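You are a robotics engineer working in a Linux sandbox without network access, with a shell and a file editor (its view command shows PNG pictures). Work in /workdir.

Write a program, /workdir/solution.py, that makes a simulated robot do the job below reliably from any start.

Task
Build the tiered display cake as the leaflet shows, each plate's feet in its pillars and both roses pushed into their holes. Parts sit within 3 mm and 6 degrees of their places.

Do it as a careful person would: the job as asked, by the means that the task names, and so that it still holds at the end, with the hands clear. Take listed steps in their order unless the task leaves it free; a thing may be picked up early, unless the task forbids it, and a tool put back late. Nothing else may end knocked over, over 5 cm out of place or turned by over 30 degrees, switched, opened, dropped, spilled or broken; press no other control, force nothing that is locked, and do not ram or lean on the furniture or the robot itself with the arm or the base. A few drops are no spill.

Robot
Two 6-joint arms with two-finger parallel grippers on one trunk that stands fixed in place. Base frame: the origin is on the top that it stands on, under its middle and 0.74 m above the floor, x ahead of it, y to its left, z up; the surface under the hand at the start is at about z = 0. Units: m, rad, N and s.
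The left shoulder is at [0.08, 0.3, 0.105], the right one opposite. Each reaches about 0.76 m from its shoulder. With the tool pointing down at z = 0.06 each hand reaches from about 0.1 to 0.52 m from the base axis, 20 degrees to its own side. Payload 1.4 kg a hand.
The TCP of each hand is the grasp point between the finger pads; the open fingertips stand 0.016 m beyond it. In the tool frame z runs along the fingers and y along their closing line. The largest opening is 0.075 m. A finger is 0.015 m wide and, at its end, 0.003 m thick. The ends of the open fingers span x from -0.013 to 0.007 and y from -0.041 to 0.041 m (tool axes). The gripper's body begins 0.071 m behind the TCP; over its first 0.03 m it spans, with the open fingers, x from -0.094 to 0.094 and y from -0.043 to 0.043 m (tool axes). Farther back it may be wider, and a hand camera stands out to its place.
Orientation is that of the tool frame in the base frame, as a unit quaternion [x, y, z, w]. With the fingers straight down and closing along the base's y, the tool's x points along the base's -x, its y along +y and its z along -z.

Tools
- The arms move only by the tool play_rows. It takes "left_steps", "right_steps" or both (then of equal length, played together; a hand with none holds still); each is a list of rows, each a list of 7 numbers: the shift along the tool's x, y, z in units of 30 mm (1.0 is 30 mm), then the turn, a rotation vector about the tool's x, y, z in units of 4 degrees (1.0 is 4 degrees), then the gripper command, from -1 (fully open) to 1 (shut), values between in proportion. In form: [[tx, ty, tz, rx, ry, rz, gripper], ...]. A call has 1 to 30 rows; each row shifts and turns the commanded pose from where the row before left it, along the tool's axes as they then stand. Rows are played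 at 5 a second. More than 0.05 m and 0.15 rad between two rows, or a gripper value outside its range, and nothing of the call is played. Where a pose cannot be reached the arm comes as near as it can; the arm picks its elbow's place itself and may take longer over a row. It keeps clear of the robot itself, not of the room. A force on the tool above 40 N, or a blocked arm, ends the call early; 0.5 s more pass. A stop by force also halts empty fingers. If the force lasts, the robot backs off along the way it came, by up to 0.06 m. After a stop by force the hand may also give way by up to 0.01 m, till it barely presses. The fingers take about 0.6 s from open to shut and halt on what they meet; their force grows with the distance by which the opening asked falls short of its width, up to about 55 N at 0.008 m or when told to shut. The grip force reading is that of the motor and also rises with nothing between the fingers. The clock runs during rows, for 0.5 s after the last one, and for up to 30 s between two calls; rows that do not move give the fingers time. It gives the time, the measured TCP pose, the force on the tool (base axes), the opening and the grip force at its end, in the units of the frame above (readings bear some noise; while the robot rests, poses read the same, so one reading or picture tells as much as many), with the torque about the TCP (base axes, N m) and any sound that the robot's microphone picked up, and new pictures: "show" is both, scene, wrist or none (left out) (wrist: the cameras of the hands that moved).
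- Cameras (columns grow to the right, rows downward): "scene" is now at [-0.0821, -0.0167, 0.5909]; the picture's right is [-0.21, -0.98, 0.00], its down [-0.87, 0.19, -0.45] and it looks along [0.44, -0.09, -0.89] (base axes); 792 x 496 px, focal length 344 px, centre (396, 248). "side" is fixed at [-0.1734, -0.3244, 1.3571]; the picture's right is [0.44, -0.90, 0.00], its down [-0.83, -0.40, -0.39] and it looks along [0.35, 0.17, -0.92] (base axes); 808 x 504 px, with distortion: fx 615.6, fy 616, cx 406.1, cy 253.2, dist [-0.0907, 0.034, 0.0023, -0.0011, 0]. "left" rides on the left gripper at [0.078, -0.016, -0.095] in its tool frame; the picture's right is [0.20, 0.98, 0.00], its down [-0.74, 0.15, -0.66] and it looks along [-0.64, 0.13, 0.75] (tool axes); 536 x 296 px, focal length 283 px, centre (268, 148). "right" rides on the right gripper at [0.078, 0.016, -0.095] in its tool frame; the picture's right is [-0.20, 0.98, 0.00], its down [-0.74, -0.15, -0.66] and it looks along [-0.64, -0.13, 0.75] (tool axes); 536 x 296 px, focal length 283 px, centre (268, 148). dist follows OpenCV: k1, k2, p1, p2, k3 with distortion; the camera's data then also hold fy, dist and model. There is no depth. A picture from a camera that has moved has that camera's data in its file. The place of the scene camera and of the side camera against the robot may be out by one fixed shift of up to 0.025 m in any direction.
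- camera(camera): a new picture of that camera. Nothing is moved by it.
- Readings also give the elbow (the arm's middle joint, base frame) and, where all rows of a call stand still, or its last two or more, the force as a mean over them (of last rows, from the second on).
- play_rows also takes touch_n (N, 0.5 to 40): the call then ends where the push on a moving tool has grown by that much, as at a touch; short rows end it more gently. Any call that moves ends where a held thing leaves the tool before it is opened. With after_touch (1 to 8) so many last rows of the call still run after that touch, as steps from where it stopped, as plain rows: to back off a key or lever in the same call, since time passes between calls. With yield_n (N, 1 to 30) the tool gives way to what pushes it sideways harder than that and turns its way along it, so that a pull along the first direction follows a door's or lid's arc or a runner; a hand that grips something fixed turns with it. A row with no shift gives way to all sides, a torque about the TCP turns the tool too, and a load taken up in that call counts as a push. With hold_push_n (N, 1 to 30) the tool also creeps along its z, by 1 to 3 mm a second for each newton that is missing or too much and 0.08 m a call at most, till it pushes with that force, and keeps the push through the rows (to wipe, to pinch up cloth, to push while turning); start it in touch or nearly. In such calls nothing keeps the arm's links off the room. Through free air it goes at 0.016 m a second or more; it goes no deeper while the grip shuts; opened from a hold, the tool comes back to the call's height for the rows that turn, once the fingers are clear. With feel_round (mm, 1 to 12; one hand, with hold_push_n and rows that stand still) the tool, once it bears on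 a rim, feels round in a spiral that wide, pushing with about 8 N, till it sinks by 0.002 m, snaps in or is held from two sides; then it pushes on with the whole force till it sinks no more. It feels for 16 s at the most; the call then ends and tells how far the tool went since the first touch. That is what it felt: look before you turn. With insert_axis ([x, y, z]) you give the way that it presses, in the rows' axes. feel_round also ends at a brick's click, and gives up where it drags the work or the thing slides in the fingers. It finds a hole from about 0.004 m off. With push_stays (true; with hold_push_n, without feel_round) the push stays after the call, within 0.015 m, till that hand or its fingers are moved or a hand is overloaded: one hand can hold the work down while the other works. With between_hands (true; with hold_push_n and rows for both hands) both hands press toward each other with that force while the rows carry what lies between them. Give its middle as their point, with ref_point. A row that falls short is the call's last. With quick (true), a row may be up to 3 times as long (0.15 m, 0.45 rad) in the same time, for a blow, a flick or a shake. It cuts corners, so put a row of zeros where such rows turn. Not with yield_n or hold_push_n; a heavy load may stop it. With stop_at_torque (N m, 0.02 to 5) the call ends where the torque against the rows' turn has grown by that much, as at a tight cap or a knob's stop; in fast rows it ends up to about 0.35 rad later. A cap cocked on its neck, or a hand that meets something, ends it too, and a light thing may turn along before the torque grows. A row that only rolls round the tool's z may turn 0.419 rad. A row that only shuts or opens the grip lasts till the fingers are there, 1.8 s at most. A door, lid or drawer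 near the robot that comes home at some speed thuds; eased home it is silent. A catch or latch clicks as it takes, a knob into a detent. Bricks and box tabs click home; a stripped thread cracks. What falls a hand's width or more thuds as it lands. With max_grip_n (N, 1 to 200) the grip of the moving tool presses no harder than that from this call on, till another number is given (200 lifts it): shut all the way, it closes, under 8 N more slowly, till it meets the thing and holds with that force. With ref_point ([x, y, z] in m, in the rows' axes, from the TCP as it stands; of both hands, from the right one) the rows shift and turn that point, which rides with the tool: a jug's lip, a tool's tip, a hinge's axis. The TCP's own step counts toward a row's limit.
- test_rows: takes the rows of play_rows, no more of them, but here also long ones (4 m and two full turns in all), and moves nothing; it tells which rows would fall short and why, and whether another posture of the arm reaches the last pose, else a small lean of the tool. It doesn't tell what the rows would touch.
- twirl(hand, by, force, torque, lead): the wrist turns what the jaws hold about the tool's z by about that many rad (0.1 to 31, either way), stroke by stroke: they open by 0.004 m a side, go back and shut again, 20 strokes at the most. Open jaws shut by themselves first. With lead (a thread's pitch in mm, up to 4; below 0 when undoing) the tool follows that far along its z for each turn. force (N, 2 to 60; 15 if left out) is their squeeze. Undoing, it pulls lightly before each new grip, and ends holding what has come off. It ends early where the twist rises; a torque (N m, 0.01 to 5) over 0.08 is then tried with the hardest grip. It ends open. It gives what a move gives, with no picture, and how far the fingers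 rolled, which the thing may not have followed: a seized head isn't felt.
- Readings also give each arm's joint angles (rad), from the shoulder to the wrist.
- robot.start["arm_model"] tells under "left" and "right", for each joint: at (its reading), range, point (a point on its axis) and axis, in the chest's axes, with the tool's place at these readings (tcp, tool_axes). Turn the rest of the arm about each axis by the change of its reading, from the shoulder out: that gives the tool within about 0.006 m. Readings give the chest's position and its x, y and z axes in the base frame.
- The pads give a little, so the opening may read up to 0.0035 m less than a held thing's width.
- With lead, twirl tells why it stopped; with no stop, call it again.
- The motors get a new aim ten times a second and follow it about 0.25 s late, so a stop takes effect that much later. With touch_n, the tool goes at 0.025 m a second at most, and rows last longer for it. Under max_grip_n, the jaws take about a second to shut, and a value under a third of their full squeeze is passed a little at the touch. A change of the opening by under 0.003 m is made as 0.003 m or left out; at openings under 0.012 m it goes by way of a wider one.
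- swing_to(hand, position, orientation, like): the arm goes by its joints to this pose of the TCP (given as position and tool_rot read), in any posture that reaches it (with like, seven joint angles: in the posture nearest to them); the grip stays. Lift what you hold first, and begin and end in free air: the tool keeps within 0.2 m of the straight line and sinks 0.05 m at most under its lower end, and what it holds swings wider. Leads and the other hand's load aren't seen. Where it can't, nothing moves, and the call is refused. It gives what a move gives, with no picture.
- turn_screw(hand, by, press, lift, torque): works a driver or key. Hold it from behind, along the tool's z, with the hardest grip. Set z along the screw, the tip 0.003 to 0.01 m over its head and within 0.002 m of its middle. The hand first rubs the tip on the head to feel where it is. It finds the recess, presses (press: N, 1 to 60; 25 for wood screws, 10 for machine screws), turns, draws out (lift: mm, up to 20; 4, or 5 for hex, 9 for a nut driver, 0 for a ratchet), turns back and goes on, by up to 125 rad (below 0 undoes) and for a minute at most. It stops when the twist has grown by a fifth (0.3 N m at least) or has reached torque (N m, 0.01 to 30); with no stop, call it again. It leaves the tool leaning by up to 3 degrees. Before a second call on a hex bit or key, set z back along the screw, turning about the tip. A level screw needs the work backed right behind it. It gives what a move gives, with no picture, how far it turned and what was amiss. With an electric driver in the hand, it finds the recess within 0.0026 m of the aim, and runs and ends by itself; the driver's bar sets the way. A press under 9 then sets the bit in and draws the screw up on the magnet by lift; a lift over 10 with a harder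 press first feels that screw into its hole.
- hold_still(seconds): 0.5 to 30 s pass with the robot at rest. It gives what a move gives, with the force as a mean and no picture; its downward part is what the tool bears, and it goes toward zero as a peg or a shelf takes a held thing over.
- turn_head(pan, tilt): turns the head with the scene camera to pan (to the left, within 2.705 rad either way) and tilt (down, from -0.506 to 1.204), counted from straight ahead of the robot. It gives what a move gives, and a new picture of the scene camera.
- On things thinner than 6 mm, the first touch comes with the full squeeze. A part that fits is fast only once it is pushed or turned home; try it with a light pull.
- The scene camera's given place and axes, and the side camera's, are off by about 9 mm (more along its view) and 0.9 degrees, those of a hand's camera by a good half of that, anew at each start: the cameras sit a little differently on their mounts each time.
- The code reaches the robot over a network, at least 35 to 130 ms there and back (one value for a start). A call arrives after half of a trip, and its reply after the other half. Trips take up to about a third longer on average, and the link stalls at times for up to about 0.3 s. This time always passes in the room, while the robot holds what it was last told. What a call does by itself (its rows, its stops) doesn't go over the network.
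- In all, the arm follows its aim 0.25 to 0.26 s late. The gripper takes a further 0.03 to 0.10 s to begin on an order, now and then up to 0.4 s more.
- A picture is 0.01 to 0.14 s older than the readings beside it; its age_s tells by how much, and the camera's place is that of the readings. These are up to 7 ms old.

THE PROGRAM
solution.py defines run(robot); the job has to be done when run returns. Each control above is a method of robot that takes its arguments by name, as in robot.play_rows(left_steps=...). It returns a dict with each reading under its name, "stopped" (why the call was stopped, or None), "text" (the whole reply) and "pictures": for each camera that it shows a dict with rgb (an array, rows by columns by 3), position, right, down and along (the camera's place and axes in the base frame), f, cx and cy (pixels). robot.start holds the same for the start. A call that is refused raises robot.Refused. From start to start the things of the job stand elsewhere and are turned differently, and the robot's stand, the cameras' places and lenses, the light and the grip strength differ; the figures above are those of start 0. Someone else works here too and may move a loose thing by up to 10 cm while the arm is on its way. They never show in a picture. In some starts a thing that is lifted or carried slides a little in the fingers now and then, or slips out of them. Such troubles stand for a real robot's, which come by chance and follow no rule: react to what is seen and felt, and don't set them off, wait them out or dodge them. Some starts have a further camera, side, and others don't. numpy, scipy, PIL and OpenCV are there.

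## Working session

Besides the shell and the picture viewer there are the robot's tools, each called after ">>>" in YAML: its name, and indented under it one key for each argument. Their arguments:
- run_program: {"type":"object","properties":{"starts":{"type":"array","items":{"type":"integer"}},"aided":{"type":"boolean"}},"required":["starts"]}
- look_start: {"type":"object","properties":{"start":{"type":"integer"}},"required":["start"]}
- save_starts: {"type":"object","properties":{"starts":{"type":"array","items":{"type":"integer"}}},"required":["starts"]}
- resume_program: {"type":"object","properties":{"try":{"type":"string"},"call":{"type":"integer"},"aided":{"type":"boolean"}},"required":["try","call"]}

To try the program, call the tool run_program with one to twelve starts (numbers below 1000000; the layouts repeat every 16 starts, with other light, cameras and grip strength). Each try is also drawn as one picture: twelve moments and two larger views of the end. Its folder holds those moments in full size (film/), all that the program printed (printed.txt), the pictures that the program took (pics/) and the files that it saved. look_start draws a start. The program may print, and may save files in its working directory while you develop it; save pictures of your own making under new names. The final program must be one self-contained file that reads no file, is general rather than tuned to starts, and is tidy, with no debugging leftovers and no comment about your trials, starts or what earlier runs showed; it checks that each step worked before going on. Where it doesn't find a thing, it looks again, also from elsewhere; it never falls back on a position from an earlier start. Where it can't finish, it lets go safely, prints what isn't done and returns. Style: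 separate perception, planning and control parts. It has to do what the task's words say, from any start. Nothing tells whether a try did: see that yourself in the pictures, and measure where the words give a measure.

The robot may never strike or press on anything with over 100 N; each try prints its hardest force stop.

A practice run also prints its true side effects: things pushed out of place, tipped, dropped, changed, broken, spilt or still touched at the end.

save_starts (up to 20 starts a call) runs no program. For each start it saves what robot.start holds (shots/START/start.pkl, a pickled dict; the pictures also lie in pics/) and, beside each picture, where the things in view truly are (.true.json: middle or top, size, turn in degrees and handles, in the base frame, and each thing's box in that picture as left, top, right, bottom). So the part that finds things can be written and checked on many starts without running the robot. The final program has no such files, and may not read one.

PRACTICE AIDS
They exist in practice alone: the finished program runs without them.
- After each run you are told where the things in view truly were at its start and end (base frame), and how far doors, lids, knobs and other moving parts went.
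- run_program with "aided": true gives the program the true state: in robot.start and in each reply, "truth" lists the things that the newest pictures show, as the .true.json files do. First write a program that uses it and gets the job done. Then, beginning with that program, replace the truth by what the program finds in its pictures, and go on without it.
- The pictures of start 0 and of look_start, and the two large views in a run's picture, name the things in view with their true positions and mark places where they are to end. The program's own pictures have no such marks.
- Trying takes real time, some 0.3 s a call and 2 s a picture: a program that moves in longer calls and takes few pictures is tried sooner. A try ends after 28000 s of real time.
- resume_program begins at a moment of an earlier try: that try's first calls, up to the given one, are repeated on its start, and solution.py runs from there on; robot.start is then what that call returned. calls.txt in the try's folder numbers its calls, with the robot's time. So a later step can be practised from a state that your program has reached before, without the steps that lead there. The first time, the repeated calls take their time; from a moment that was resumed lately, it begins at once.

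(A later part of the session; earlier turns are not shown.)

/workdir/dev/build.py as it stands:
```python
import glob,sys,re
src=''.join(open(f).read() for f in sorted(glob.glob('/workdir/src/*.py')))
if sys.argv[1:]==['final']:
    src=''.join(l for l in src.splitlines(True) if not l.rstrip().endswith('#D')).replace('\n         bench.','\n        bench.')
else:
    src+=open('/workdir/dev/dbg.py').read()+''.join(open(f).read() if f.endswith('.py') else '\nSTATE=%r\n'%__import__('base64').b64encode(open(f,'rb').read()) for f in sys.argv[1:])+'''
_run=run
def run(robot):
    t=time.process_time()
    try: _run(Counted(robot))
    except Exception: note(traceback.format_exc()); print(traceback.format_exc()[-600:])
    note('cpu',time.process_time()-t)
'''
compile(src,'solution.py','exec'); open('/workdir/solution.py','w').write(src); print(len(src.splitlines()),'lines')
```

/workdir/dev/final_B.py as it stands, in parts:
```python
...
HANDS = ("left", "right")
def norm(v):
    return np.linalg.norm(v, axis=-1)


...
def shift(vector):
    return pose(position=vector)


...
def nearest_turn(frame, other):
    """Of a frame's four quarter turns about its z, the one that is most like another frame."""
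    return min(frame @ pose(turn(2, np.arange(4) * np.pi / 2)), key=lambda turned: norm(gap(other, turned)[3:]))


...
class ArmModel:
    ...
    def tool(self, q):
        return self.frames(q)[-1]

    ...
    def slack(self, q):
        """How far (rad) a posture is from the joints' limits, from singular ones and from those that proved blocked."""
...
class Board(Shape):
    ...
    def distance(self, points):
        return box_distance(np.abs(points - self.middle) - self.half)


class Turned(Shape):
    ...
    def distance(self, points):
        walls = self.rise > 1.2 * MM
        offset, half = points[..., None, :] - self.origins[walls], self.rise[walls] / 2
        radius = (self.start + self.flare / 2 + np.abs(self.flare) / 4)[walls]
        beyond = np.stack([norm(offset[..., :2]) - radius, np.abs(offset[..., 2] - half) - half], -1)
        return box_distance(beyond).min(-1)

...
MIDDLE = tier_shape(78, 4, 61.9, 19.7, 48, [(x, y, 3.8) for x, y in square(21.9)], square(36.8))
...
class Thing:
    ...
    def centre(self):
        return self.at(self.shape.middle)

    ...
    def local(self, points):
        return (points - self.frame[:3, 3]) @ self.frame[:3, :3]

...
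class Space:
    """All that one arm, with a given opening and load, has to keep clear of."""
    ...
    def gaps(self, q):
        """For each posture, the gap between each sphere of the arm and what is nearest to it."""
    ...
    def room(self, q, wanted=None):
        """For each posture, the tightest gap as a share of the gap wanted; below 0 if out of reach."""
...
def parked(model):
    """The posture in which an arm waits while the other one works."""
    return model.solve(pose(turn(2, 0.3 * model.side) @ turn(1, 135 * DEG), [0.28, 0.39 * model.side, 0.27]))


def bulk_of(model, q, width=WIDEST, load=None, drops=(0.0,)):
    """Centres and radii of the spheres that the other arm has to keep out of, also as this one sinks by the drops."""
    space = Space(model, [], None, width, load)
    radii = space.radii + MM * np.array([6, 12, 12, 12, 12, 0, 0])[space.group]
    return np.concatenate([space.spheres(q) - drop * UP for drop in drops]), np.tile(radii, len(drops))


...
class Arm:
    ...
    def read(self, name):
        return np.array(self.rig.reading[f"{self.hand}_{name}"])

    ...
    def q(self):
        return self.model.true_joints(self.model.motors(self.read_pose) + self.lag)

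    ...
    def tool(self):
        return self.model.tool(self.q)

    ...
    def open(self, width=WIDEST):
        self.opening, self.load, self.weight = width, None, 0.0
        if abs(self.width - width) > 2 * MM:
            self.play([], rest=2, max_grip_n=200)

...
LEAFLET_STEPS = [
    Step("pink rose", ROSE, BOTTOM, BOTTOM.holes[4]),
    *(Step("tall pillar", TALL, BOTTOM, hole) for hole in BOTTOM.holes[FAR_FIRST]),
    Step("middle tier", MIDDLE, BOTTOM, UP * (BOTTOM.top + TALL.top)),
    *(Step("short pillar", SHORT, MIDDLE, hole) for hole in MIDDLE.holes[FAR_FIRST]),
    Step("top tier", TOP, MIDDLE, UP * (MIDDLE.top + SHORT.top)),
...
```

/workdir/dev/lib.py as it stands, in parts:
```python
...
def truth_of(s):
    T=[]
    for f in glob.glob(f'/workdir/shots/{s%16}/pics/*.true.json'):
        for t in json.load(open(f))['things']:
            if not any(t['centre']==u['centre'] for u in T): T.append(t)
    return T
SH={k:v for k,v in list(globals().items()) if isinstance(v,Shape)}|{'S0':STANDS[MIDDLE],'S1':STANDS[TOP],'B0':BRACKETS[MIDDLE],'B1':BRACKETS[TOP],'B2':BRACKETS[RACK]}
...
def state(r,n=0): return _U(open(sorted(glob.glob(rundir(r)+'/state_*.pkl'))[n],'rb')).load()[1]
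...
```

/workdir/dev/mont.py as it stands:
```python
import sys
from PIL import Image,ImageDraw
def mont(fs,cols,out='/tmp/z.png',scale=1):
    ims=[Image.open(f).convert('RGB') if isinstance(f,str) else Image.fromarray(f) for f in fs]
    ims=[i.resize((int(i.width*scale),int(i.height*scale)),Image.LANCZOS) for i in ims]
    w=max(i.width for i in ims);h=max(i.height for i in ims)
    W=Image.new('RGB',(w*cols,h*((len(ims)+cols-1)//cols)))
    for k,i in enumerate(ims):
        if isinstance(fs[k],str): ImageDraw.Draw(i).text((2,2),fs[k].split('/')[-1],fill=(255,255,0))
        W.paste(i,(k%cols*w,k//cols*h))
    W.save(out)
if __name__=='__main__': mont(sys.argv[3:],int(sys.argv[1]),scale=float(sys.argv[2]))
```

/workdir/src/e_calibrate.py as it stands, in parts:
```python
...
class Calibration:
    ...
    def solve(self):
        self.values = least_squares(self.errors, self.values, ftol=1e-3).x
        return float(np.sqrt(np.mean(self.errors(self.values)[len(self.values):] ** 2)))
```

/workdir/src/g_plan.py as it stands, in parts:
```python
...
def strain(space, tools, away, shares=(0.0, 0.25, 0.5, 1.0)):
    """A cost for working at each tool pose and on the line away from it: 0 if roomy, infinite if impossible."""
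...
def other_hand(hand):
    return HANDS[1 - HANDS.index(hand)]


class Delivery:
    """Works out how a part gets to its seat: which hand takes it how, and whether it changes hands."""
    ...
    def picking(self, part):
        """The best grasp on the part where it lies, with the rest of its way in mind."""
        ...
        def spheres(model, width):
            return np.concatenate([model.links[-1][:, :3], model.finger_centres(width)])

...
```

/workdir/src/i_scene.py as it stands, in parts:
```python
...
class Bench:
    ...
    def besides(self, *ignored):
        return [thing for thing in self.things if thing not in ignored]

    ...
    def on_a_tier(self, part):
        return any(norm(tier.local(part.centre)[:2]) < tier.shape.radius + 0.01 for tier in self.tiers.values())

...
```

View /tmp/z.png

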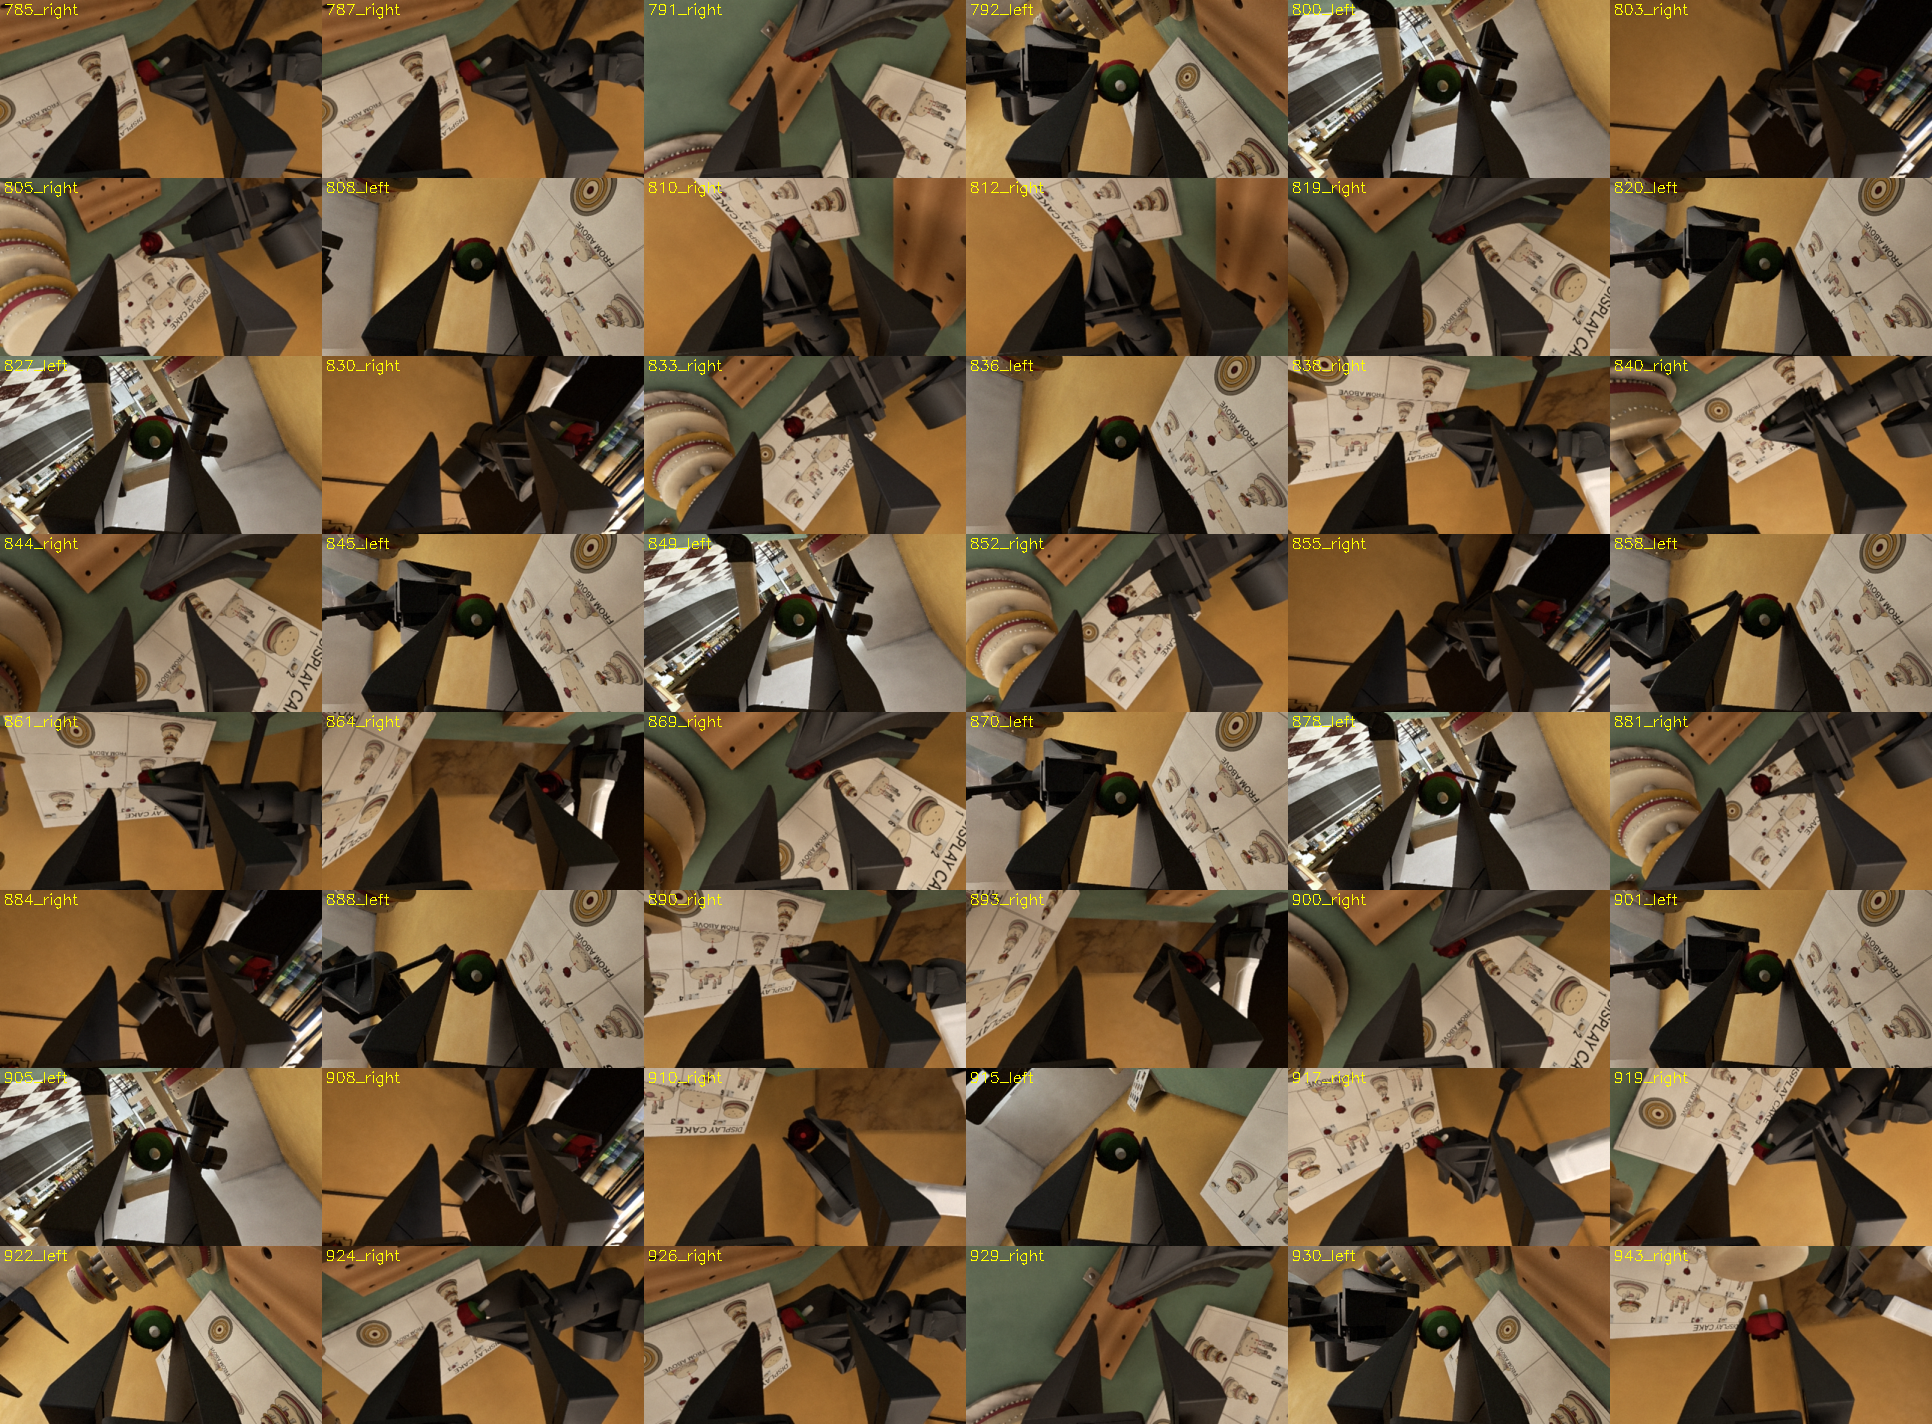

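```bash
cd /workdir && sed -i "s/note('cpu',time.process_time()-t)/note('cpu',time.process_time()-t,'rss',__import__('resource').getrusage(0).ru_maxrss>>10)/" dev/build.py && python3 dev/build.py
```

```text
2486 lines
```

>>> run_program:
  starts: [74,82,83]
  aided: true

```text
start 74: the program ran to its end; ended at 767 s after 345 calls; force stops 0; side effects: none; picture: runs/048_start74/film.png
truly, at the start (base frame, m): middle cake tier middle [0.29, -0.3, 0.063], turned -90.0 degrees; top cake tier middle [0.455, -0.305, 0.06], turned -90.0 degrees; tall pillar middle [0.103, 0.061, 0.032], turned -42.0 degrees; short pillar middle [0.154, 0.433, 0.009], turned 15.0 degrees; tall pillar middle [0.408, 0.108, 0.011], turned -92.0 degrees; short pillar middle [0.203, 0.266, 0.009], turned 4.0 degrees; tall pillar middle [0.247, 0.08, 0.011], turned 126.0 degrees; short pillar middle [0.231, 0.144, 0.009], turned -39.0 degrees; tall pillar middle [0.398, 0.38, 0.032], turned -130.0 degrees; short pillar middle [0.316, 0.41, 0.009], turned -170.0 degrees; pink sugar rose middle [0.42, 0.166, 0.019], turned 85.0 degrees; red sugar rose middle [0.175, 0.161, 0.019], turned 126.0 degrees; leaflet middle [0.561, 0.204, 0.133], turned -89.0 degrees; bottom cake tier middle [0.31, -0.05, 0.032], turned -90.0 degrees
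truly, at the end (base frame, m): middle cake tier middle [0.29, -0.3, 0.063], turned -90.0 degrees; top cake tier middle [0.455, -0.305, 0.06], turned -90.0 degrees; tall pillar middle [0.347, -0.087, 0.083], turned -32.0 degrees; short pillar middle [0.154, 0.433, 0.009], turned 15.0 degrees; tall pillar middle [0.347, -0.013, 0.083], turned -77.0 degrees; short pillar middle [0.203, 0.266, 0.009], turned 4.0 degrees; tall pillar middle [0.273, -0.013, 0.083], turned -96.0 degrees; short pillar middle [0.231, 0.144, 0.009], turned -39.0 degrees; tall pillar middle [0.273, -0.087, 0.083], turned 108.0 degrees; short pillar middle [0.316, 0.41, 0.009], turned -170.0 degrees; pink sugar rose middle [0.31, -0.05, 0.07], turned 45.0 degrees; red sugar rose middle [0.175, 0.161, 0.019], turned 126.0 degrees; leaflet middle [0.561, 0.204, 0.133], turned -89.0 degrees; bottom cake tier middle [0.31, -0.05, 0.032], turned -90.0 degrees
middle tier: no hand can take it where it lies
middle tier: no hand can take it where it lies
middle tier: no hand can take it where it lies
middle tier: no hand can take it where it lies
middle tier: no hand can take it where it lies
middle tier: no hand can take it where it lies
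middle tier: no hand can take it where it lies
middle tier: no hand can take it where it lies
middle tier: no hand can take it where it lies
middle tier: no hand can take it where it lies
middle tier: no hand can take it where it lies
middle tier: no hand can take it where it lies
middle tier: no hand can take it where it lies
middle tier: no hand can take it where it lies
middle tier: no hand can take it where it lies
middle tier: the left arm has no clear way
Giving up: the middle tier could not be put in place. Not in place: middle tier, short pillar, short pillar, short pillar, short pillar, top tier, red rose.

start 82: the program ran to its end; ended at 1631 s after 779 calls; force stops 0; side effects: none; picture: runs/048_start82/film.png
truly, at the start (base frame, m): middle cake tier middle [0.29, -0.4, 0.063], turned -90.0 degrees; top cake tier middle [0.455, -0.405, 0.06], turned -90.0 degrees; tall pillar middle [0.427, 0.274, 0.032], turned 166.0 degrees; short pillar middle [0.373, 0.348, 0.009], turned 136.0 degrees; tall pillar middle [0.205, 0.271, 0.032], turned -3.0 degrees; short pillar middle [0.216, 0.025, 0.009], turned 177.0 degrees; tall pillar middle [0.16, 0.255, 0.032], turned -165.0 degrees; short pillar middle [0.415, 0.007, 0.009], turned 106.0 degrees; tall pillar middle [0.134, 0.32, 0.032], turned 35.0 degrees; short pillar middle [0.162, 0.054, 0.009], turned -145.0 degrees; pink sugar rose middle [0.491, -0.228, 0.019], turned 61.0 degrees; red sugar rose middle [0.136, -0.089, 0.019], turned 153.0 degrees; bottom cake tier middle [0.31, -0.15, 0.032], turned -90.0 degrees; leaflet middle [0.604, 0.053, 0.133], turned -90.0 degrees
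truly, at the end (base frame, m): middle cake tier middle [0.31, -0.15, 0.135], turned -89.0 degrees; top cake tier middle [0.31, -0.15, 0.22], turned -89.0 degrees; tall pillar middle [0.273, -0.113, 0.083], turned 37.0 degrees; short pillar middle [0.333, -0.171, 0.176], turned -29.0 degrees; tall pillar middle [0.347, -0.186, 0.083], turned -2.0 degrees; short pillar middle [0.288, -0.128, 0.176], turned 106.0 degrees; tall pillar middle [0.347, -0.113, 0.083], turned -166.0 degrees; short pillar middle [0.332, -0.127, 0.176], turned 1.0 degrees; tall pillar middle [0.273, -0.187, 0.083], turned 97.0 degrees; short pillar middle [0.289, -0.172, 0.176], turned 151.0 degrees; pink sugar rose middle [0.31, -0.15, 0.07], turned 159.0 degrees; red sugar rose middle [0.31, -0.15, 0.25], turned 92.0 degrees; bottom cake tier middle [0.31, -0.15, 0.032], turned -90.0 degrees
tall pillar: it does not sit in its place
tall pillar: the right hand cannot get to it
tall pillar: the right hand did not get hold of it
middle tier: the left arm's move ended early: out of reach

start 83: the program ran to its end; ended at 1503 s after 774 calls; force stops 0; side effects: none; picture: runs/048_start83/film.png
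truly, at the start (base frame, m): middle cake tier middle [0.29, -0.45, 0.063], turned -90.0 degrees; top cake tier middle [0.455, -0.455, 0.06], turned -90.0 degrees; tall pillar middle [0.125, -0.009, 0.032], turned -15.0 degrees; short pillar middle [0.358, 0.223, 0.009], turned -100.0 degrees; tall pillar middle [0.15, 0.091, 0.032], turned -163.0 degrees; short pillar middle [0.431, 0.229, 0.009], turned 91.0 degrees; tall pillar middle [0.237, 0.028, 0.032], turned 28.0 degrees; short pillar middle [0.395, 0.09, 0.009], turned 31.0 degrees; tall pillar middle [0.423, 0.16, 0.032], turned -102.0 degrees; short pillar middle [0.499, -0.285, 0.009], turned 81.0 degrees; pink sugar rose middle [0.435, 0.098, 0.019], turned -135.0 degrees; red sugar rose middle [0.201, 0.152, 0.019], turned 151.0 degrees; bottom cake tier middle [0.31, -0.2, 0.032], turned -90.0 degrees; leaflet middle [0.592, 0.063, 0.133], turned -86.0 degrees
truly, at the end (base frame, m): middle cake tier middle [0.309, -0.2, 0.135], turned -90.0 degrees; top cake tier middle [0.31, -0.199, 0.22], turned -91.0 degrees; tall pillar middle [0.346, -0.237, 0.083], turned -95.0 degrees; short pillar middle [0.288, -0.178, 0.176], turned -135.0 degrees; tall pillar middle [0.273, -0.237, 0.083], turned -176.0 degrees; short pillar middle [0.332, -0.178, 0.176], turned -21.0 degrees; tall pillar middle [0.273, -0.163, 0.083], turned 108.0 degrees; short pillar middle [0.287, -0.221, 0.176], turned 27.0 degrees; tall pillar middle [0.346, -0.163, 0.083], turned 159.0 degrees; short pillar middle [0.331, -0.222, 0.176], turned 98.0 degrees; pink sugar rose middle [0.31, -0.2, 0.07], turned -111.0 degrees; red sugar rose middle [0.31, -0.2, 0.25], turned 170.0 degrees; bottom cake tier middle [0.31, -0.2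, 0.032], turned -90.0 degrees
short pillar: the pictures do not show how it lies in the hand
short pillar: a straight move of the right arm leaves its reach
short pillar: the pictures do not show how it lies in the hand
```

```bash
cd /workdir && tail -qn1 runs/048_*/log.txt; grep -E "overview|calibrated" runs/048_start74/log.txt | cut -c1-330; ls runs/048_start74/*.pkl; grep -A8 "checkpoint 5" runs/048_start74/log.txt | cut -c1-250; cat > /tmp/t74.py <<'E'
exec(open('/workdir/dev/lib.py').read())
for run in sys.argv[1:]:
    k,shape=5,MIDDLE
    b=state(run,k); M={a.hand:a.model for a in b.rig.arms}
    for m in M.values(): m.shunned.clear(); print('offsets',np.degrees(m.offsets).round(1))
    part=b.tiers[shape]
    print([(t.name or next(k for k,v in SH.items() if v is t.shape),t.centre[:2].round(3).tolist()) for t in b.things if t not in b.seated])
    sf=lambda hand,width,load=None: Space(M[hand],b.besides(part),bulk_of(M[other_hand(hand)],parked(M[other_hand(hand)])),width,load)
    st=LEAFLET_STEPS[k]; D=Delivery(shape,nearest_turn(b.tiers[st.base].frame@shift(st.place),part.frame),sf)
    print(run,'direct',{h:(D.direct[h].min().round(1),np.isfinite(D.direct[h]).sum()) for h in HANDS})
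    tools=part.frame@D.grasps; back=(tools[...,:3,:3]@D.backs[...,None])[...,0]
    for hand in HANDS:
        c=strain(sf(hand,.018),tools,back); print(' pick',hand,np.isfinite(c).sum(),c.min(),'reachable',(M[hand].slack(M[hand].solve(tools))>.04).sum())
    m=D.picking(part); print(m and (m.hand,m.cost,m.tool[:3,2]))
E
python3 /tmp/t74.py 048_start74 044_start71 037_start42
```

```text
c345 cpu 171 rss 253 
c779 cpu 200 rss 282 
c774 cpu 186 rss 285 
c3 overview < [ 0.2898 -0.0506  0.0503] tilt 0.5 az -49 s 0.86> [< [0.524  0.2028 0.1312] tilt 30.0 az 1 s 0.86> < [0.2908 0.2367 0.0094] tilt 0.0 az 8 s 0.78>] 
c65 calibrated [< [ 0.3099 -0.0498  0.032 ] tilt 0.0 az 0 s 0.86> < [ 0.2893 -0.2989  0.0625] tilt 0.0 az 0 s 0.73> < [ 0.4541 -0.3039  0.0595] tilt 0.0 az 0 s 0.67>] 
c67 overview < [ 0.2897 -0.0505  0.0503] tilt 0.4 az -43 s 0.85> [< [0.5425 0.2036 0.1323] tilt 30.0 az 1 s 0.91> < [0.3112 0.2374 0.0095] tilt 0.0 az 1 s 0.81>] 
runs/048_start74/state_0068.pkl
runs/048_start74/state_0118.pkl
runs/048_start74/state_0154.pkl
runs/048_start74/state_0213.pkl
runs/048_start74/state_0245.pkl
runs/048_start74/state_0302.pkl
runs/048_start74/views.pkl
c302 checkpoint 5 middle tier 
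c304 stock []  #92
c304 SETBACK no hand can take it where it lies  
c306 stock []  #93
c306 SETBACK no hand can take it where it lies  
c308 stock []  #94
c308 SETBACK no hand can take it where it lies  
c310 stock []  #95
c310 SETBACK no hand can take it where it lies  
offsets [-0.2  0.2  0.1 -4.3  2.2  0.1]
offsets [ 0.1 -0.  -0.1  0.4 -1.7  0.5]
[('BOTTOM', [0.31, -0.05]), ('MIDDLE', [0.289, -0.299]), ('TOP', [0.454, -0.304]), ('LEAFLET', [0.542, 0.204]), ('RACK', [0.311, 0.237]), ('S0', [0.289, -0.299]), ('B0', [0.289, -0.299]), ('S1', [0.454, -0.304]), ('B1', [0.454, -0.304]), ('B2', [0.311, 0.237]), ('short pillar', [0.204, 0.268]), ('short pillar', [0.156, 0.435]), ('short pillar', [0.317, 0.413]), ('short pillar', [0.277, -0.365]), ('red rose', [0.175, 0.162]), ('short pillar', [0.231, 0.144])]
048_start74 direct {'left': (np.float64(0.0), np.int64(3208)), 'right': (np.float64(0.0), np.int64(1368))}
 pick left 0 inf reachable 1850
 pick right 0 inf reachable 548
None
offsets [-0.   0.   0.1 -2.   1.   0.7]
offsets [-0.1 -0.1 -0.2 -3.8  1.5 -0.3]
[('BOTTOM', [0.31, -0.052]), ('MIDDLE', [0.291, -0.301]), ('TOP', [0.456, -0.306]), ('LEAFLET', [0.568, 0.17]), ('RACK', [0.308, 0.234]), ('S0', [0.291, -0.301]), ('B0', [0.291, -0.301]), ('S1', [0.456, -0.306]), ('B1', [0.456, -0.306]), ('B2', [0.308, 0.234]), ('tall pillar', [0.368, 0.281]), ('short pillar', [0.168, 0.108]), ('short pillar', [0.147, 0.278]), ('short pillar', [0.201, 0.187]), ('red rose', [0.405, 0.269]), ('short pillar', [0.436, 0.342])]
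044_start71 direct {'left': (np.float64(0.0), np.int64(3400)), 'right': (np.float64(0.0), np.int64(1404))}
 pick left 0 inf reachable 1859
 pick right 7 2.2131392505136636 reachable 374
('right', np.float64(7.453402414308998), array([ 0.862,  0.505, -0.052]))
offsets [-0.2  0.2 -0.1 -4.2  2.3  0.2]
offsets [ 0.1  0.1 -0.2  0.6 -1.7  0.6]
[('BOTTOM', [0.311, -0.051]), ('MIDDLE', [0.29, -0.3]), ('TOP', [0.455, -0.305]), ('LEAFLET', [0.543, 0.204]), ('RACK', [0.311, 0.236]), ('S0', [0.29, -0.3]), ('B0', [0.29, -0.3]), ('S1', [0.455, -0.305]), ('B1', [0.455, -0.305]), ('B2', [0.311, 0.236]), ('short pillar', [0.204, 0.266]), ('short pillar', [0.155, 0.433]), ('short pillar', [0.316, 0.411]), ('red rose', [0.176, 0.16]), ('short pillar', [0.231, 0.142])]
037_start42 direct {'left': (np.float64(0.0), np.int64(3232)), 'right': (np.float64(0.0), np.int64(1372))}
 pick left 0 inf reachable 1843
 pick right 2 5.009147133083645 reachable 542
('right', np.float64(10.53375650716422), array([ 0.865,  0.499, -0.052]))
```

```bash
cd /workdir && grep -n -E "stock.*0\.27[0-9]* +-0\.36" runs/048_start74/log.txt | cut -c1-700; cat > /tmp/t74b.py <<'E'
exec(open('/workdir/dev/lib.py').read())
def nm(t): return t.name or next((k for k,v in SH.items() if v is t.shape),'robot')
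for run in sys.argv[1:]:
    k,shape=5,MIDDLE
    b=state(run,k); M={a.hand:a.model for a in b.rig.arms}
    for m in M.values(): m.shunned.clear()
    part=b.tiers[shape]; b.loose=[p for p in b.loose if not b.on_a_tier(p)]
    sf=lambda hand,width,load=None: Space(M[hand],b.besides(part),bulk_of(M[other_hand(hand)],parked(M[other_hand(hand)])),width,load)
    st=LEAFLET_STEPS[k]; D=Delivery(shape,nearest_turn(b.tiers[st.base].frame@shift(st.place),part.frame),sf)
    m=D.picking(part); print(run,m and (m.hand,m.cost,m.tool[:3,2]))
    tools=part.frame@D.grasps; back=(tools[...,:3,:3]@D.backs[...,None])[...,0]
    for hand in HANDS:
        sp=sf(hand,.018); Q=np.array([M[hand].solve(shift(s*back)@tools) for s in (0,1)]); sl=M[hand].slack(Q).min(0); ok=sl>-.03; idx=np.argwhere(ok)
        g=np.array([sp.gaps(q[ok])/sp.WANTED[sp.group] for q in Q]); room=g.min((0,2)); key=np.minimum(room+.2,(sl[ok]-.04)*10); seen=Counter()
        for n in np.argsort(-key)[:200]:
            h,a=idx[n]; seen[h//2]+=1
            if seen[h//2]>3 or key[n]<-.9: continue
            s,j=np.unravel_index(g[:,n].argmin(),g[:,n].shape); c=sp.spheres(Q[s,h,a])[j]; t=min(sp.things,key=lambda t:t.shape.distance(t.local(c)))
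            print(' ',hand,'hold',h,'z',tools[h,a,:3,2].round(2),'slack %.2f room %.2f'%(sl[h,a],room[n]),'q',np.degrees(Q[0,h,a]).round(),np.degrees(Q[1,h,a]).round(),'s',s,'grp',sp.group[j],c.round(2),nm(t),'%.0f'%(1e3*(t.shape.distance(t.local(c))-sp.radii[j])))
E
python3 /tmp/t74b.py 048_start74
```

```text
34:c68 stock [<pink rose [0.4362 0.1692 0.0123] tilt 54.2 az -178 s 0.90> <red rose [0.1759 0.1626 0.0189] tilt 0.0 az -14 s 0.92> <tall pillar [0.1033 0.0624 0.0307] tilt 0.3 az 1 s 0.69> <tall pillar [0.2477 0.0814 0.0107] tilt 89.7 az -142 s 0.67> <short pillar [0.2041 0.2676 0.0082] tilt 89.8 az -86 s 0.73> <tall pillar [0.4082 0.1085 0.0109] tilt 90.2 az -1 s 0.66> <short pillar [0.2314 0.1449 0.0083] tilt 89.6 az -129 s 0.65> <short pillar [0.1556 0.4351 0.0087] tilt 89.8 az -77 s 0.74> <tall pillar [0.3996 0.3804 0.0316] tilt 0.2 az 62 s 0.70> <short pillar [0.3175 0.4127 0.0079] tilt 90.8 az 101 s 0.68> <short pillar [ 0.2772 -0.3652  0.0551] tilt 90.0 az -28 s 0.46>]  #29
128:c248 stock [<red rose [0.1758 0.1626 0.0188] tilt 0.0 az -56 s 0.95> <tall pillar [0.2478 0.0814 0.0106] tilt 89.8 az -142 s 0.67> <short pillar [0.2041 0.2676 0.0082] tilt 89.9 az -86 s 0.73> <short pillar [0.2314 0.145  0.0084] tilt 89.6 az -129 s 0.66> <short pillar [0.1556 0.435  0.0087] tilt 89.8 az -77 s 0.72> <short pillar [0.3175 0.4127 0.0078] tilt 90.7 az 101 s 0.68> <short pillar [ 0.2773 -0.3654  0.0552] tilt 90.0 az -27 s 0.44>]  #78
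048_start74 ('right', np.float64(10.674812440451067), array([ 0.864,  0.5  , -0.052]))
  left hold 29 z [-0.1  -0.99 -0.05] slack 0.33 room -0.30 q [-73.  52. 108. -67. -23.  91.] [-76.  51. 111. -69. -20.  91.] s 0 grp 2 [ 0.17 -0.05  0.06] BOTTOM 5
  left hold 27 z [ 0.99 -0.1  -0.05] slack 0.19 room -0.34 q [ -83.   53.  100.  -51.   77. -103.] [ -83.   50.  109.  -55.   77. -103.] s 1 grp 5 [ 0.22 -0.11  0.07] BOTTOM -2
  left hold 26 z [ 0.99 -0.1   0.  ] slack 0.19 room -0.44 q [-83.  57. 100. -67.  77. -90.] [-83.  54. 109. -73.  77. -90.] s 1 grp 5 [ 0.22 -0.11  0.02] BOTTOM -2
  left hold 28 z [-0.1  -0.99  0.  ] slack 0.24 room -0.47 q [-73.  54. 108. -72. -23.  90.] [-76.  53. 111. -74. -20.  90.] s 0 grp 2 [ 0.17 -0.05  0.04] BOTTOM 2
  left hold 25 z [-0.07 -1.   -0.05] slack 0.26 room -0.49 q [-73.  50. 113. -70. -21.  91.] [-76.  48. 118. -73. -18.  91.] s 1 grp 4 [ 0.29 -0.16  0.02] BOTTOM -6
  left hold 29 z [-0.14 -0.99 -0.05] slack 0.32 room -0.53 q [-72.  52. 109. -67. -26.  91.] [-75.  51. 112. -69. -23.  91.] s 0 grp 2 [ 0.17 -0.05  0.06] BOTTOM 0
  left hold 25 z [-0.1  -0.99 -0.05] slack 0.26 room -0.57 q [-72.  50. 114. -70. -24.  91.] [-75.  48. 118. -73. -21.  91.] s 0 grp 4 [ 0.19 -0.08  0.05] BOTTOM -7
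  left hold 25 z [-0.03 -1.   -0.05] slack 0.27 room -0.62 q [-74.  50. 113. -70. -18.  91.] [-77.  49. 117. -72. -15.  91.] s 1 grp 5 [ 0.11 -0.21  0.07] robot -3
  left hold 22 z [ 0.98 -0.21  0.  ] slack 0.22 room -0.68 q [-83.  55. 105. -70.  71. -90.] [-84.  52. 113. -75.  72. -90.] s 0 grp 4 [ 0.14 -0.29  0.07] robot 24
  left hold 23 z [ 0.98 -0.21 -0.05] slack 0.28 room -0.68 q [-83.  52. 105. -58.  71. -99.] [-84.  48. 114. -62.  72. -99.] s 0 grp 4 [ 0.14 -0.29  0.08] robot 25
  left hold 26 z [ 1.   -0.07  0.  ] slack 0.14 room -0.69 q [-84.  58.  98. -66.  80. -90.] [-84.  55. 107. -72.  80. -90.] s 0 grp 4 [ 0.09 -0.17  0.04] robot -8
  left hold 22 z [ 0.98 -0.17  0.  ] slack 0.22 room -0.78 q [-84.  56. 103. -69.  74. -90.] [-85.  53. 111. -74.  75. -90.] s 1 grp 4 [ 0.13 -0.27  0.07] robot 14
  right hold 29 z [ 0.86  0.5  -0.05] slack 0.06 room 0.40 q [-52.  31. 161. -82.  81.  70.] [-53.  31. 154. -73.  82.  68.] s 0 grp 2 [ 0.16 -0.43  0.08] robot 23
  right hold 29 z [ 0.85  0.53 -0.05] slack 0.05 room 0.51 q [-51.  30. 159. -75.  82.  67.] [-52.  30. 152. -67.  83.  64.] s 1 grp 4 [ 0.32 -0.5   0.02] B0 105
  right hold 29 z [ 0.83  0.56 -0.05] slack 0.03 room 0.51 q [-50.  29. 157. -68.  84.  62.] [-51.  29. 150. -59.  84.  60.] s 1 grp 4 [ 0.33 -0.5   0.02] B0 105
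  right hold 25 z [ 0.91  0.41 -0.05] slack 0.02 room -0.26 q [-59.  29. 166. -80.  83.  66.] [-62.  25. 158. -57.  85.  54.] s 0 grp 2 [ 0.13 -0.42  0.08] robot -6
  right hold 25 z [ 0.9   0.44 -0.05] slack 0.01 room 0.04 q [-58.  27. 164. -72.  84.  61.] [-61.  23. 155. -45.  86.  47.] s 0 grp 2 [ 0.14 -0.43  0.09] robot 4
  right hold 25 z [ 0.88  0.47 -0.05] slack -0.00 room 0.18 q [-58.  25. 161. -62.  85.  56.] [-60.  22. 151. -31.  86.  37.] s 0 grp 2 [ 0.15 -0.44  0.09] robot 16
  right hold 21 z [ 0.94  0.34 -0.05] slack -0.01 room -0.56 q [-67.  20. 168. -55.  86.  48.] [-71.  22. 145.  29.  87. -16.] s 0 grp 2 [ 0.11 -0.42  0.1 ] robot -12
  right hold 21 z [ 0.93  0.37 -0.05] slack -0.01 room -0.89 q [-66.  17. 164. -39.  86.  38.] [-70.  26. 140.  42.  87. -27.] s 1 grp 3 [ 0.16 -0.56  0.02] robot 121
```

```bash
cd /workdir && cat > /tmp/gh.py <<'E'
exec(open('/workdir/dev/lib.py').read())
O=[];S=[]
for d in sorted(glob.glob('/workdir/runs/03[67]*')+glob.glob('/workdir/runs/04[048]*')):
    r=d.split('/')[-1]
    try: b=state(r,0)
    except Exception as e: continue
    O.append(np.degrees(np.r_[b.rig.left.model.offsets[3:],b.rig.right.model.offsets[3:]]))
    T=truth_of(int(r.split('start')[1])); out=[]
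    for p in b.loose:
        if min(norm(p.centre-t['centre']) for t in T)>.025: out.append(('first',p.name,p.centre,round(p.score,2)))
        else: S.append(p.score)
    if len(glob.glob(d+'/state_*'))>=12:
        out+=[('last',p.name,p.centre,round(p.score,2)) for p in state(r,-1).loose if p.name!='red rose']
    if out: print(r,*[' '.join(map(str,o)) for o in out],sep=' | ')
O=np.array(O); print(len(O),O.min(0),O.max(0),O.std(0)); print('true scores',np.percentile(S,[0,1,3,10,50]))
E
python3 /tmp/gh.py; for r in 044_start71 044_start64 044_start67 044_start66 048_start82; do grep -A9 "checkpoint 5" runs/$r/log.txt | grep -E "pick|held|onward|!!" | sed -E 's/  +/ /g; s/(-?[0-9]+\.[0-9]{3})[0-9]+/\1/g' | cut -c1-170; done
```

```text
036_start16 | first short pillar [0.364 0.146 0.009] 0.43 | first short pillar [0.376 0.016 0.027] 0.47 | last short pillar [0.364 0.146 0.009] 0.43
036_start20 | first tall pillar [ 0.488 -0.053  0.011] 0.71 | first short pillar [0.362 0.147 0.009] 0.43 | last short pillar [0.362 0.147 0.009] 0.43
036_start22 | first short pillar [ 0.363 -0.029  0.026] 0.44 | last short pillar [ 0.363 -0.029  0.026] 0.44
036_start27 | first tall pillar [0.247 0.282 0.011] 0.76 | first short pillar [0.373 0.255 0.027] 0.73 | last short pillar [0.373 0.255 0.027] 0.73
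036_start30 | first short pillar [ 0.467 -0.15   0.026] 0.58 | first short pillar [ 0.367 -0.018  0.026] 0.44 | last short pillar [ 0.367 -0.018  0.026] 0.44
036_start31 | first short pillar [0.373 0.04  0.03 ] 0.49 | last short pillar [0.371 0.204 0.026] 0.45
037_start32 | first tall pillar [0.37  0.016 0.031] 0.45 | last tall pillar [0.37  0.016 0.031] 0.45
037_start33 | first short pillar [0.375 0.21  0.026] 0.45
037_start34 | first short pillar [0.363 0.119 0.009] 0.42 | last short pillar [0.363 0.119 0.009] 0.42
037_start35 | first short pillar [0.254 0.029 0.009] 0.46 | first short pillar [0.306 0.216 0.026] 0.43 | last short pillar [0.254 0.029 0.009] 0.46 | last short pillar [0.306 0.216 0.026] 0.43
037_start36 | first short pillar [0.363 0.146 0.009] 0.43 | first tall pillar [0.487 0.139 0.011] 0.48 | last short pillar [0.363 0.146 0.009] 0.43
037_start38 | first short pillar [ 0.249 -0.489  0.073] 0.45
037_start39 | first tall pillar [0.44  0.137 0.011] 0.65 | first short pillar [0.373 0.28  0.026] 0.52 | first short pillar [ 0.256 -0.345  0.073] 0.45
037_start40 | first tall pillar [ 0.489 -0.204  0.011] 0.42
037_start42 | first tall pillar [0.417 0.392 0.012] 0.63
037_start43 | first tall pillar [0.248 0.282 0.011] 0.58 | first short pillar [0.361 0.25  0.045] 0.6 | last tall pillar [0.248 0.282 0.011] 0.58
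040_start46 | first tall pillar [0.441 0.221 0.012] 0.7
040_start48 | first short pillar [0.374 0.015 0.026] 0.49
040_start51 | first short pillar [0.253 0.032 0.009] 0.42 | last short pillar [0.253 0.032 0.009] 0.42
040_start53 | first short pillar [0.363 0.047 0.009] 0.42 | first tall pillar [0.47  0.121 0.011] 0.63 | last short pillar [0.363 0.047 0.009] 0.42
040_start61 | first short pillar [0.364 0.145 0.009] 0.46
044_start63 | first short pillar [0.362 0.147 0.009] 0.43 | last short pillar [0.362 0.147 0.009] 0.43 | last pink rose [0.41  0.261 0.019] 0.48
044_start66 | first short pillar [0.363 0.146 0.009] 0.44 | last short pillar [0.363 0.146 0.009] 0.44
044_start67 | first short pillar [0.253 0.034 0.01 ] 0.46 | last short pillar [0.253 0.034 0.01 ] 0.46
044_start69 | first tall pillar [0.471 0.124 0.011] 0.45
044_start71 | first tall pillar [0.44  0.136 0.011] 0.67 | first tall pillar [0.443 0.207 0.011] 0.68 | first tall pillar [0.368 0.281 0.031] 0.43 | last tall pillar [0.368 0.281 0.031] 0.43
048_start74 | first short pillar [ 0.277 -0.365  0.055] 0.46
048_start82 | first tall pillar [0.443 0.288 0.012] 0.59
048_start83 | first short pillar [0.252 0.028 0.009] 0.48 | first short pillar [0.338 0.21  0.026] 0.47 | last short pillar [0.252 0.028 0.009] 0.48 | last short pillar [0.338 0.21  0.026] 0.47
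47 [-4.407 -1.659 -3.874 -5.447 -2.715 -4.864] [2.919 2.267 2.583 4.808 2.593 2.921] [2.302 1.145 1.417 2.995 1.523 1.838]
true scores [0.441 0.493 0.557 0.608 0.685]
c314 pick right 7.55 0.026 [ 0.862 0.503 -0.053] [ 0. 0.998 -0.052 0.074 -0.002 0.000] 
c330 onward left 4.19 True [ 0.370 -0.928 0. ] [ 0.512 -0.229 0.134] 
c338 held < [ 0.448 -0.256 0.153] tilt 3.1 az 50 s 0.46> [ 2.976 0.391 1.880 -2.545 1.641 -0.025 ] None [0.58 0.36] #91 #92
c348 held < [ 0.448 -0.259 0.152] tilt 2.6 az 57 s 0.34> [ 0.447 -3.417 -1.067 0.156 -0.569 0.018] None [0.2 0.49] #93 #94
c287 pick right 7.51 0.026 [ 0.982 0.178 -0.054 ] [-0. 0.998 -0.052 0.074 -0.002 0.000] 
c305 onward left 4.31 True [ 0.827 -0.560 0. ] [0.407 0.189 0.163] 
c315 held < [0.364 0.129 0.180] tilt 3.1 az 84 s 0.57> [-0.586 0.125 -2.086 -3.125 0.015 0.288] None [0.67 0.47] #84 #85
c321 held < [0.364 0.129 0.180] tilt 4.2 az 81 s 0.41> [-0.099 0.095 0.383 -1.026 0.323 -0.008] None [0.37 0.45] #86 #87
c284 pick right 7.12 0.026 [ 0.996 0.068 -0.052] [ 0. 0.998 -0.052 0.074 -0.002 0.000] 
c301 onward left 4.22 True [ 0.820 -0.571 0. ] [0.411 0.209 0.146] 
c315 held < [0.374 0.158 0.160] tilt 3.1 az 72 s 0.56> [ 4.399 8.308 -2.742 -2.865 0.853 -0.388] None [0.58 0.55] #87 #88
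c315 onward left 4.26 True [ 0.964 -0.263 0. ] [0.283 0.051 0.154] 
c323 held < [0.322 0.121 0.173] tilt 0.2 az -146 s 0.53> [-0.543 4.364 1.293 0.183 -0.213 -0.090] None [0.67 0.4 ] #89 #90
c411 pick right 7.25 0.026 [ 0.982 0.178 -0.053] [-0. 0.998 -0.052 0.074 -0.002 0.000] 
c423 onward left 4.31 True [ 0.807 -0.589 0. ] [0.393 0.199 0.163] 
c432 held < [0.366 0.133 0.181] tilt 2.8 az 106 s 0.62> [ 1.227 4.514 -0.815 -2.643 -0.848 -2.415] None [0.67 0.57] #127 #128
c434 !! play_rows None [left hand out of reach, approached as far as the arm can: row 16 (row 16: the arm would meet the other arm; short by 0.01 m and 0.035 rad)] 
c423 pick right 7.26 0.026 [ 0.982 0.179 -0.053] [-0. 0.998 -0.052 0.074 -0.002 0.000] 
c440 onward left 4.31 True [ 0.807 -0.589 0. ] [0.393 0.199 0.163] 
c451 held < [0.365 0.129 0.18 ] tilt 3.0 az 88 s 0.62> [-0.413 0.646 -0.946 -2.724 0.141 -0.414] TRUE middle cake tier [0.366, 0.13, 0.182] tilt 3 yaw -19.0 [0.68 0.57] #
c453 !! play_rows None [left hand out of reach, approached as far as the arm can: row 15 (row 15: the arm would meet the other arm; short by 0.013 m and 0.035 rad)] 
```

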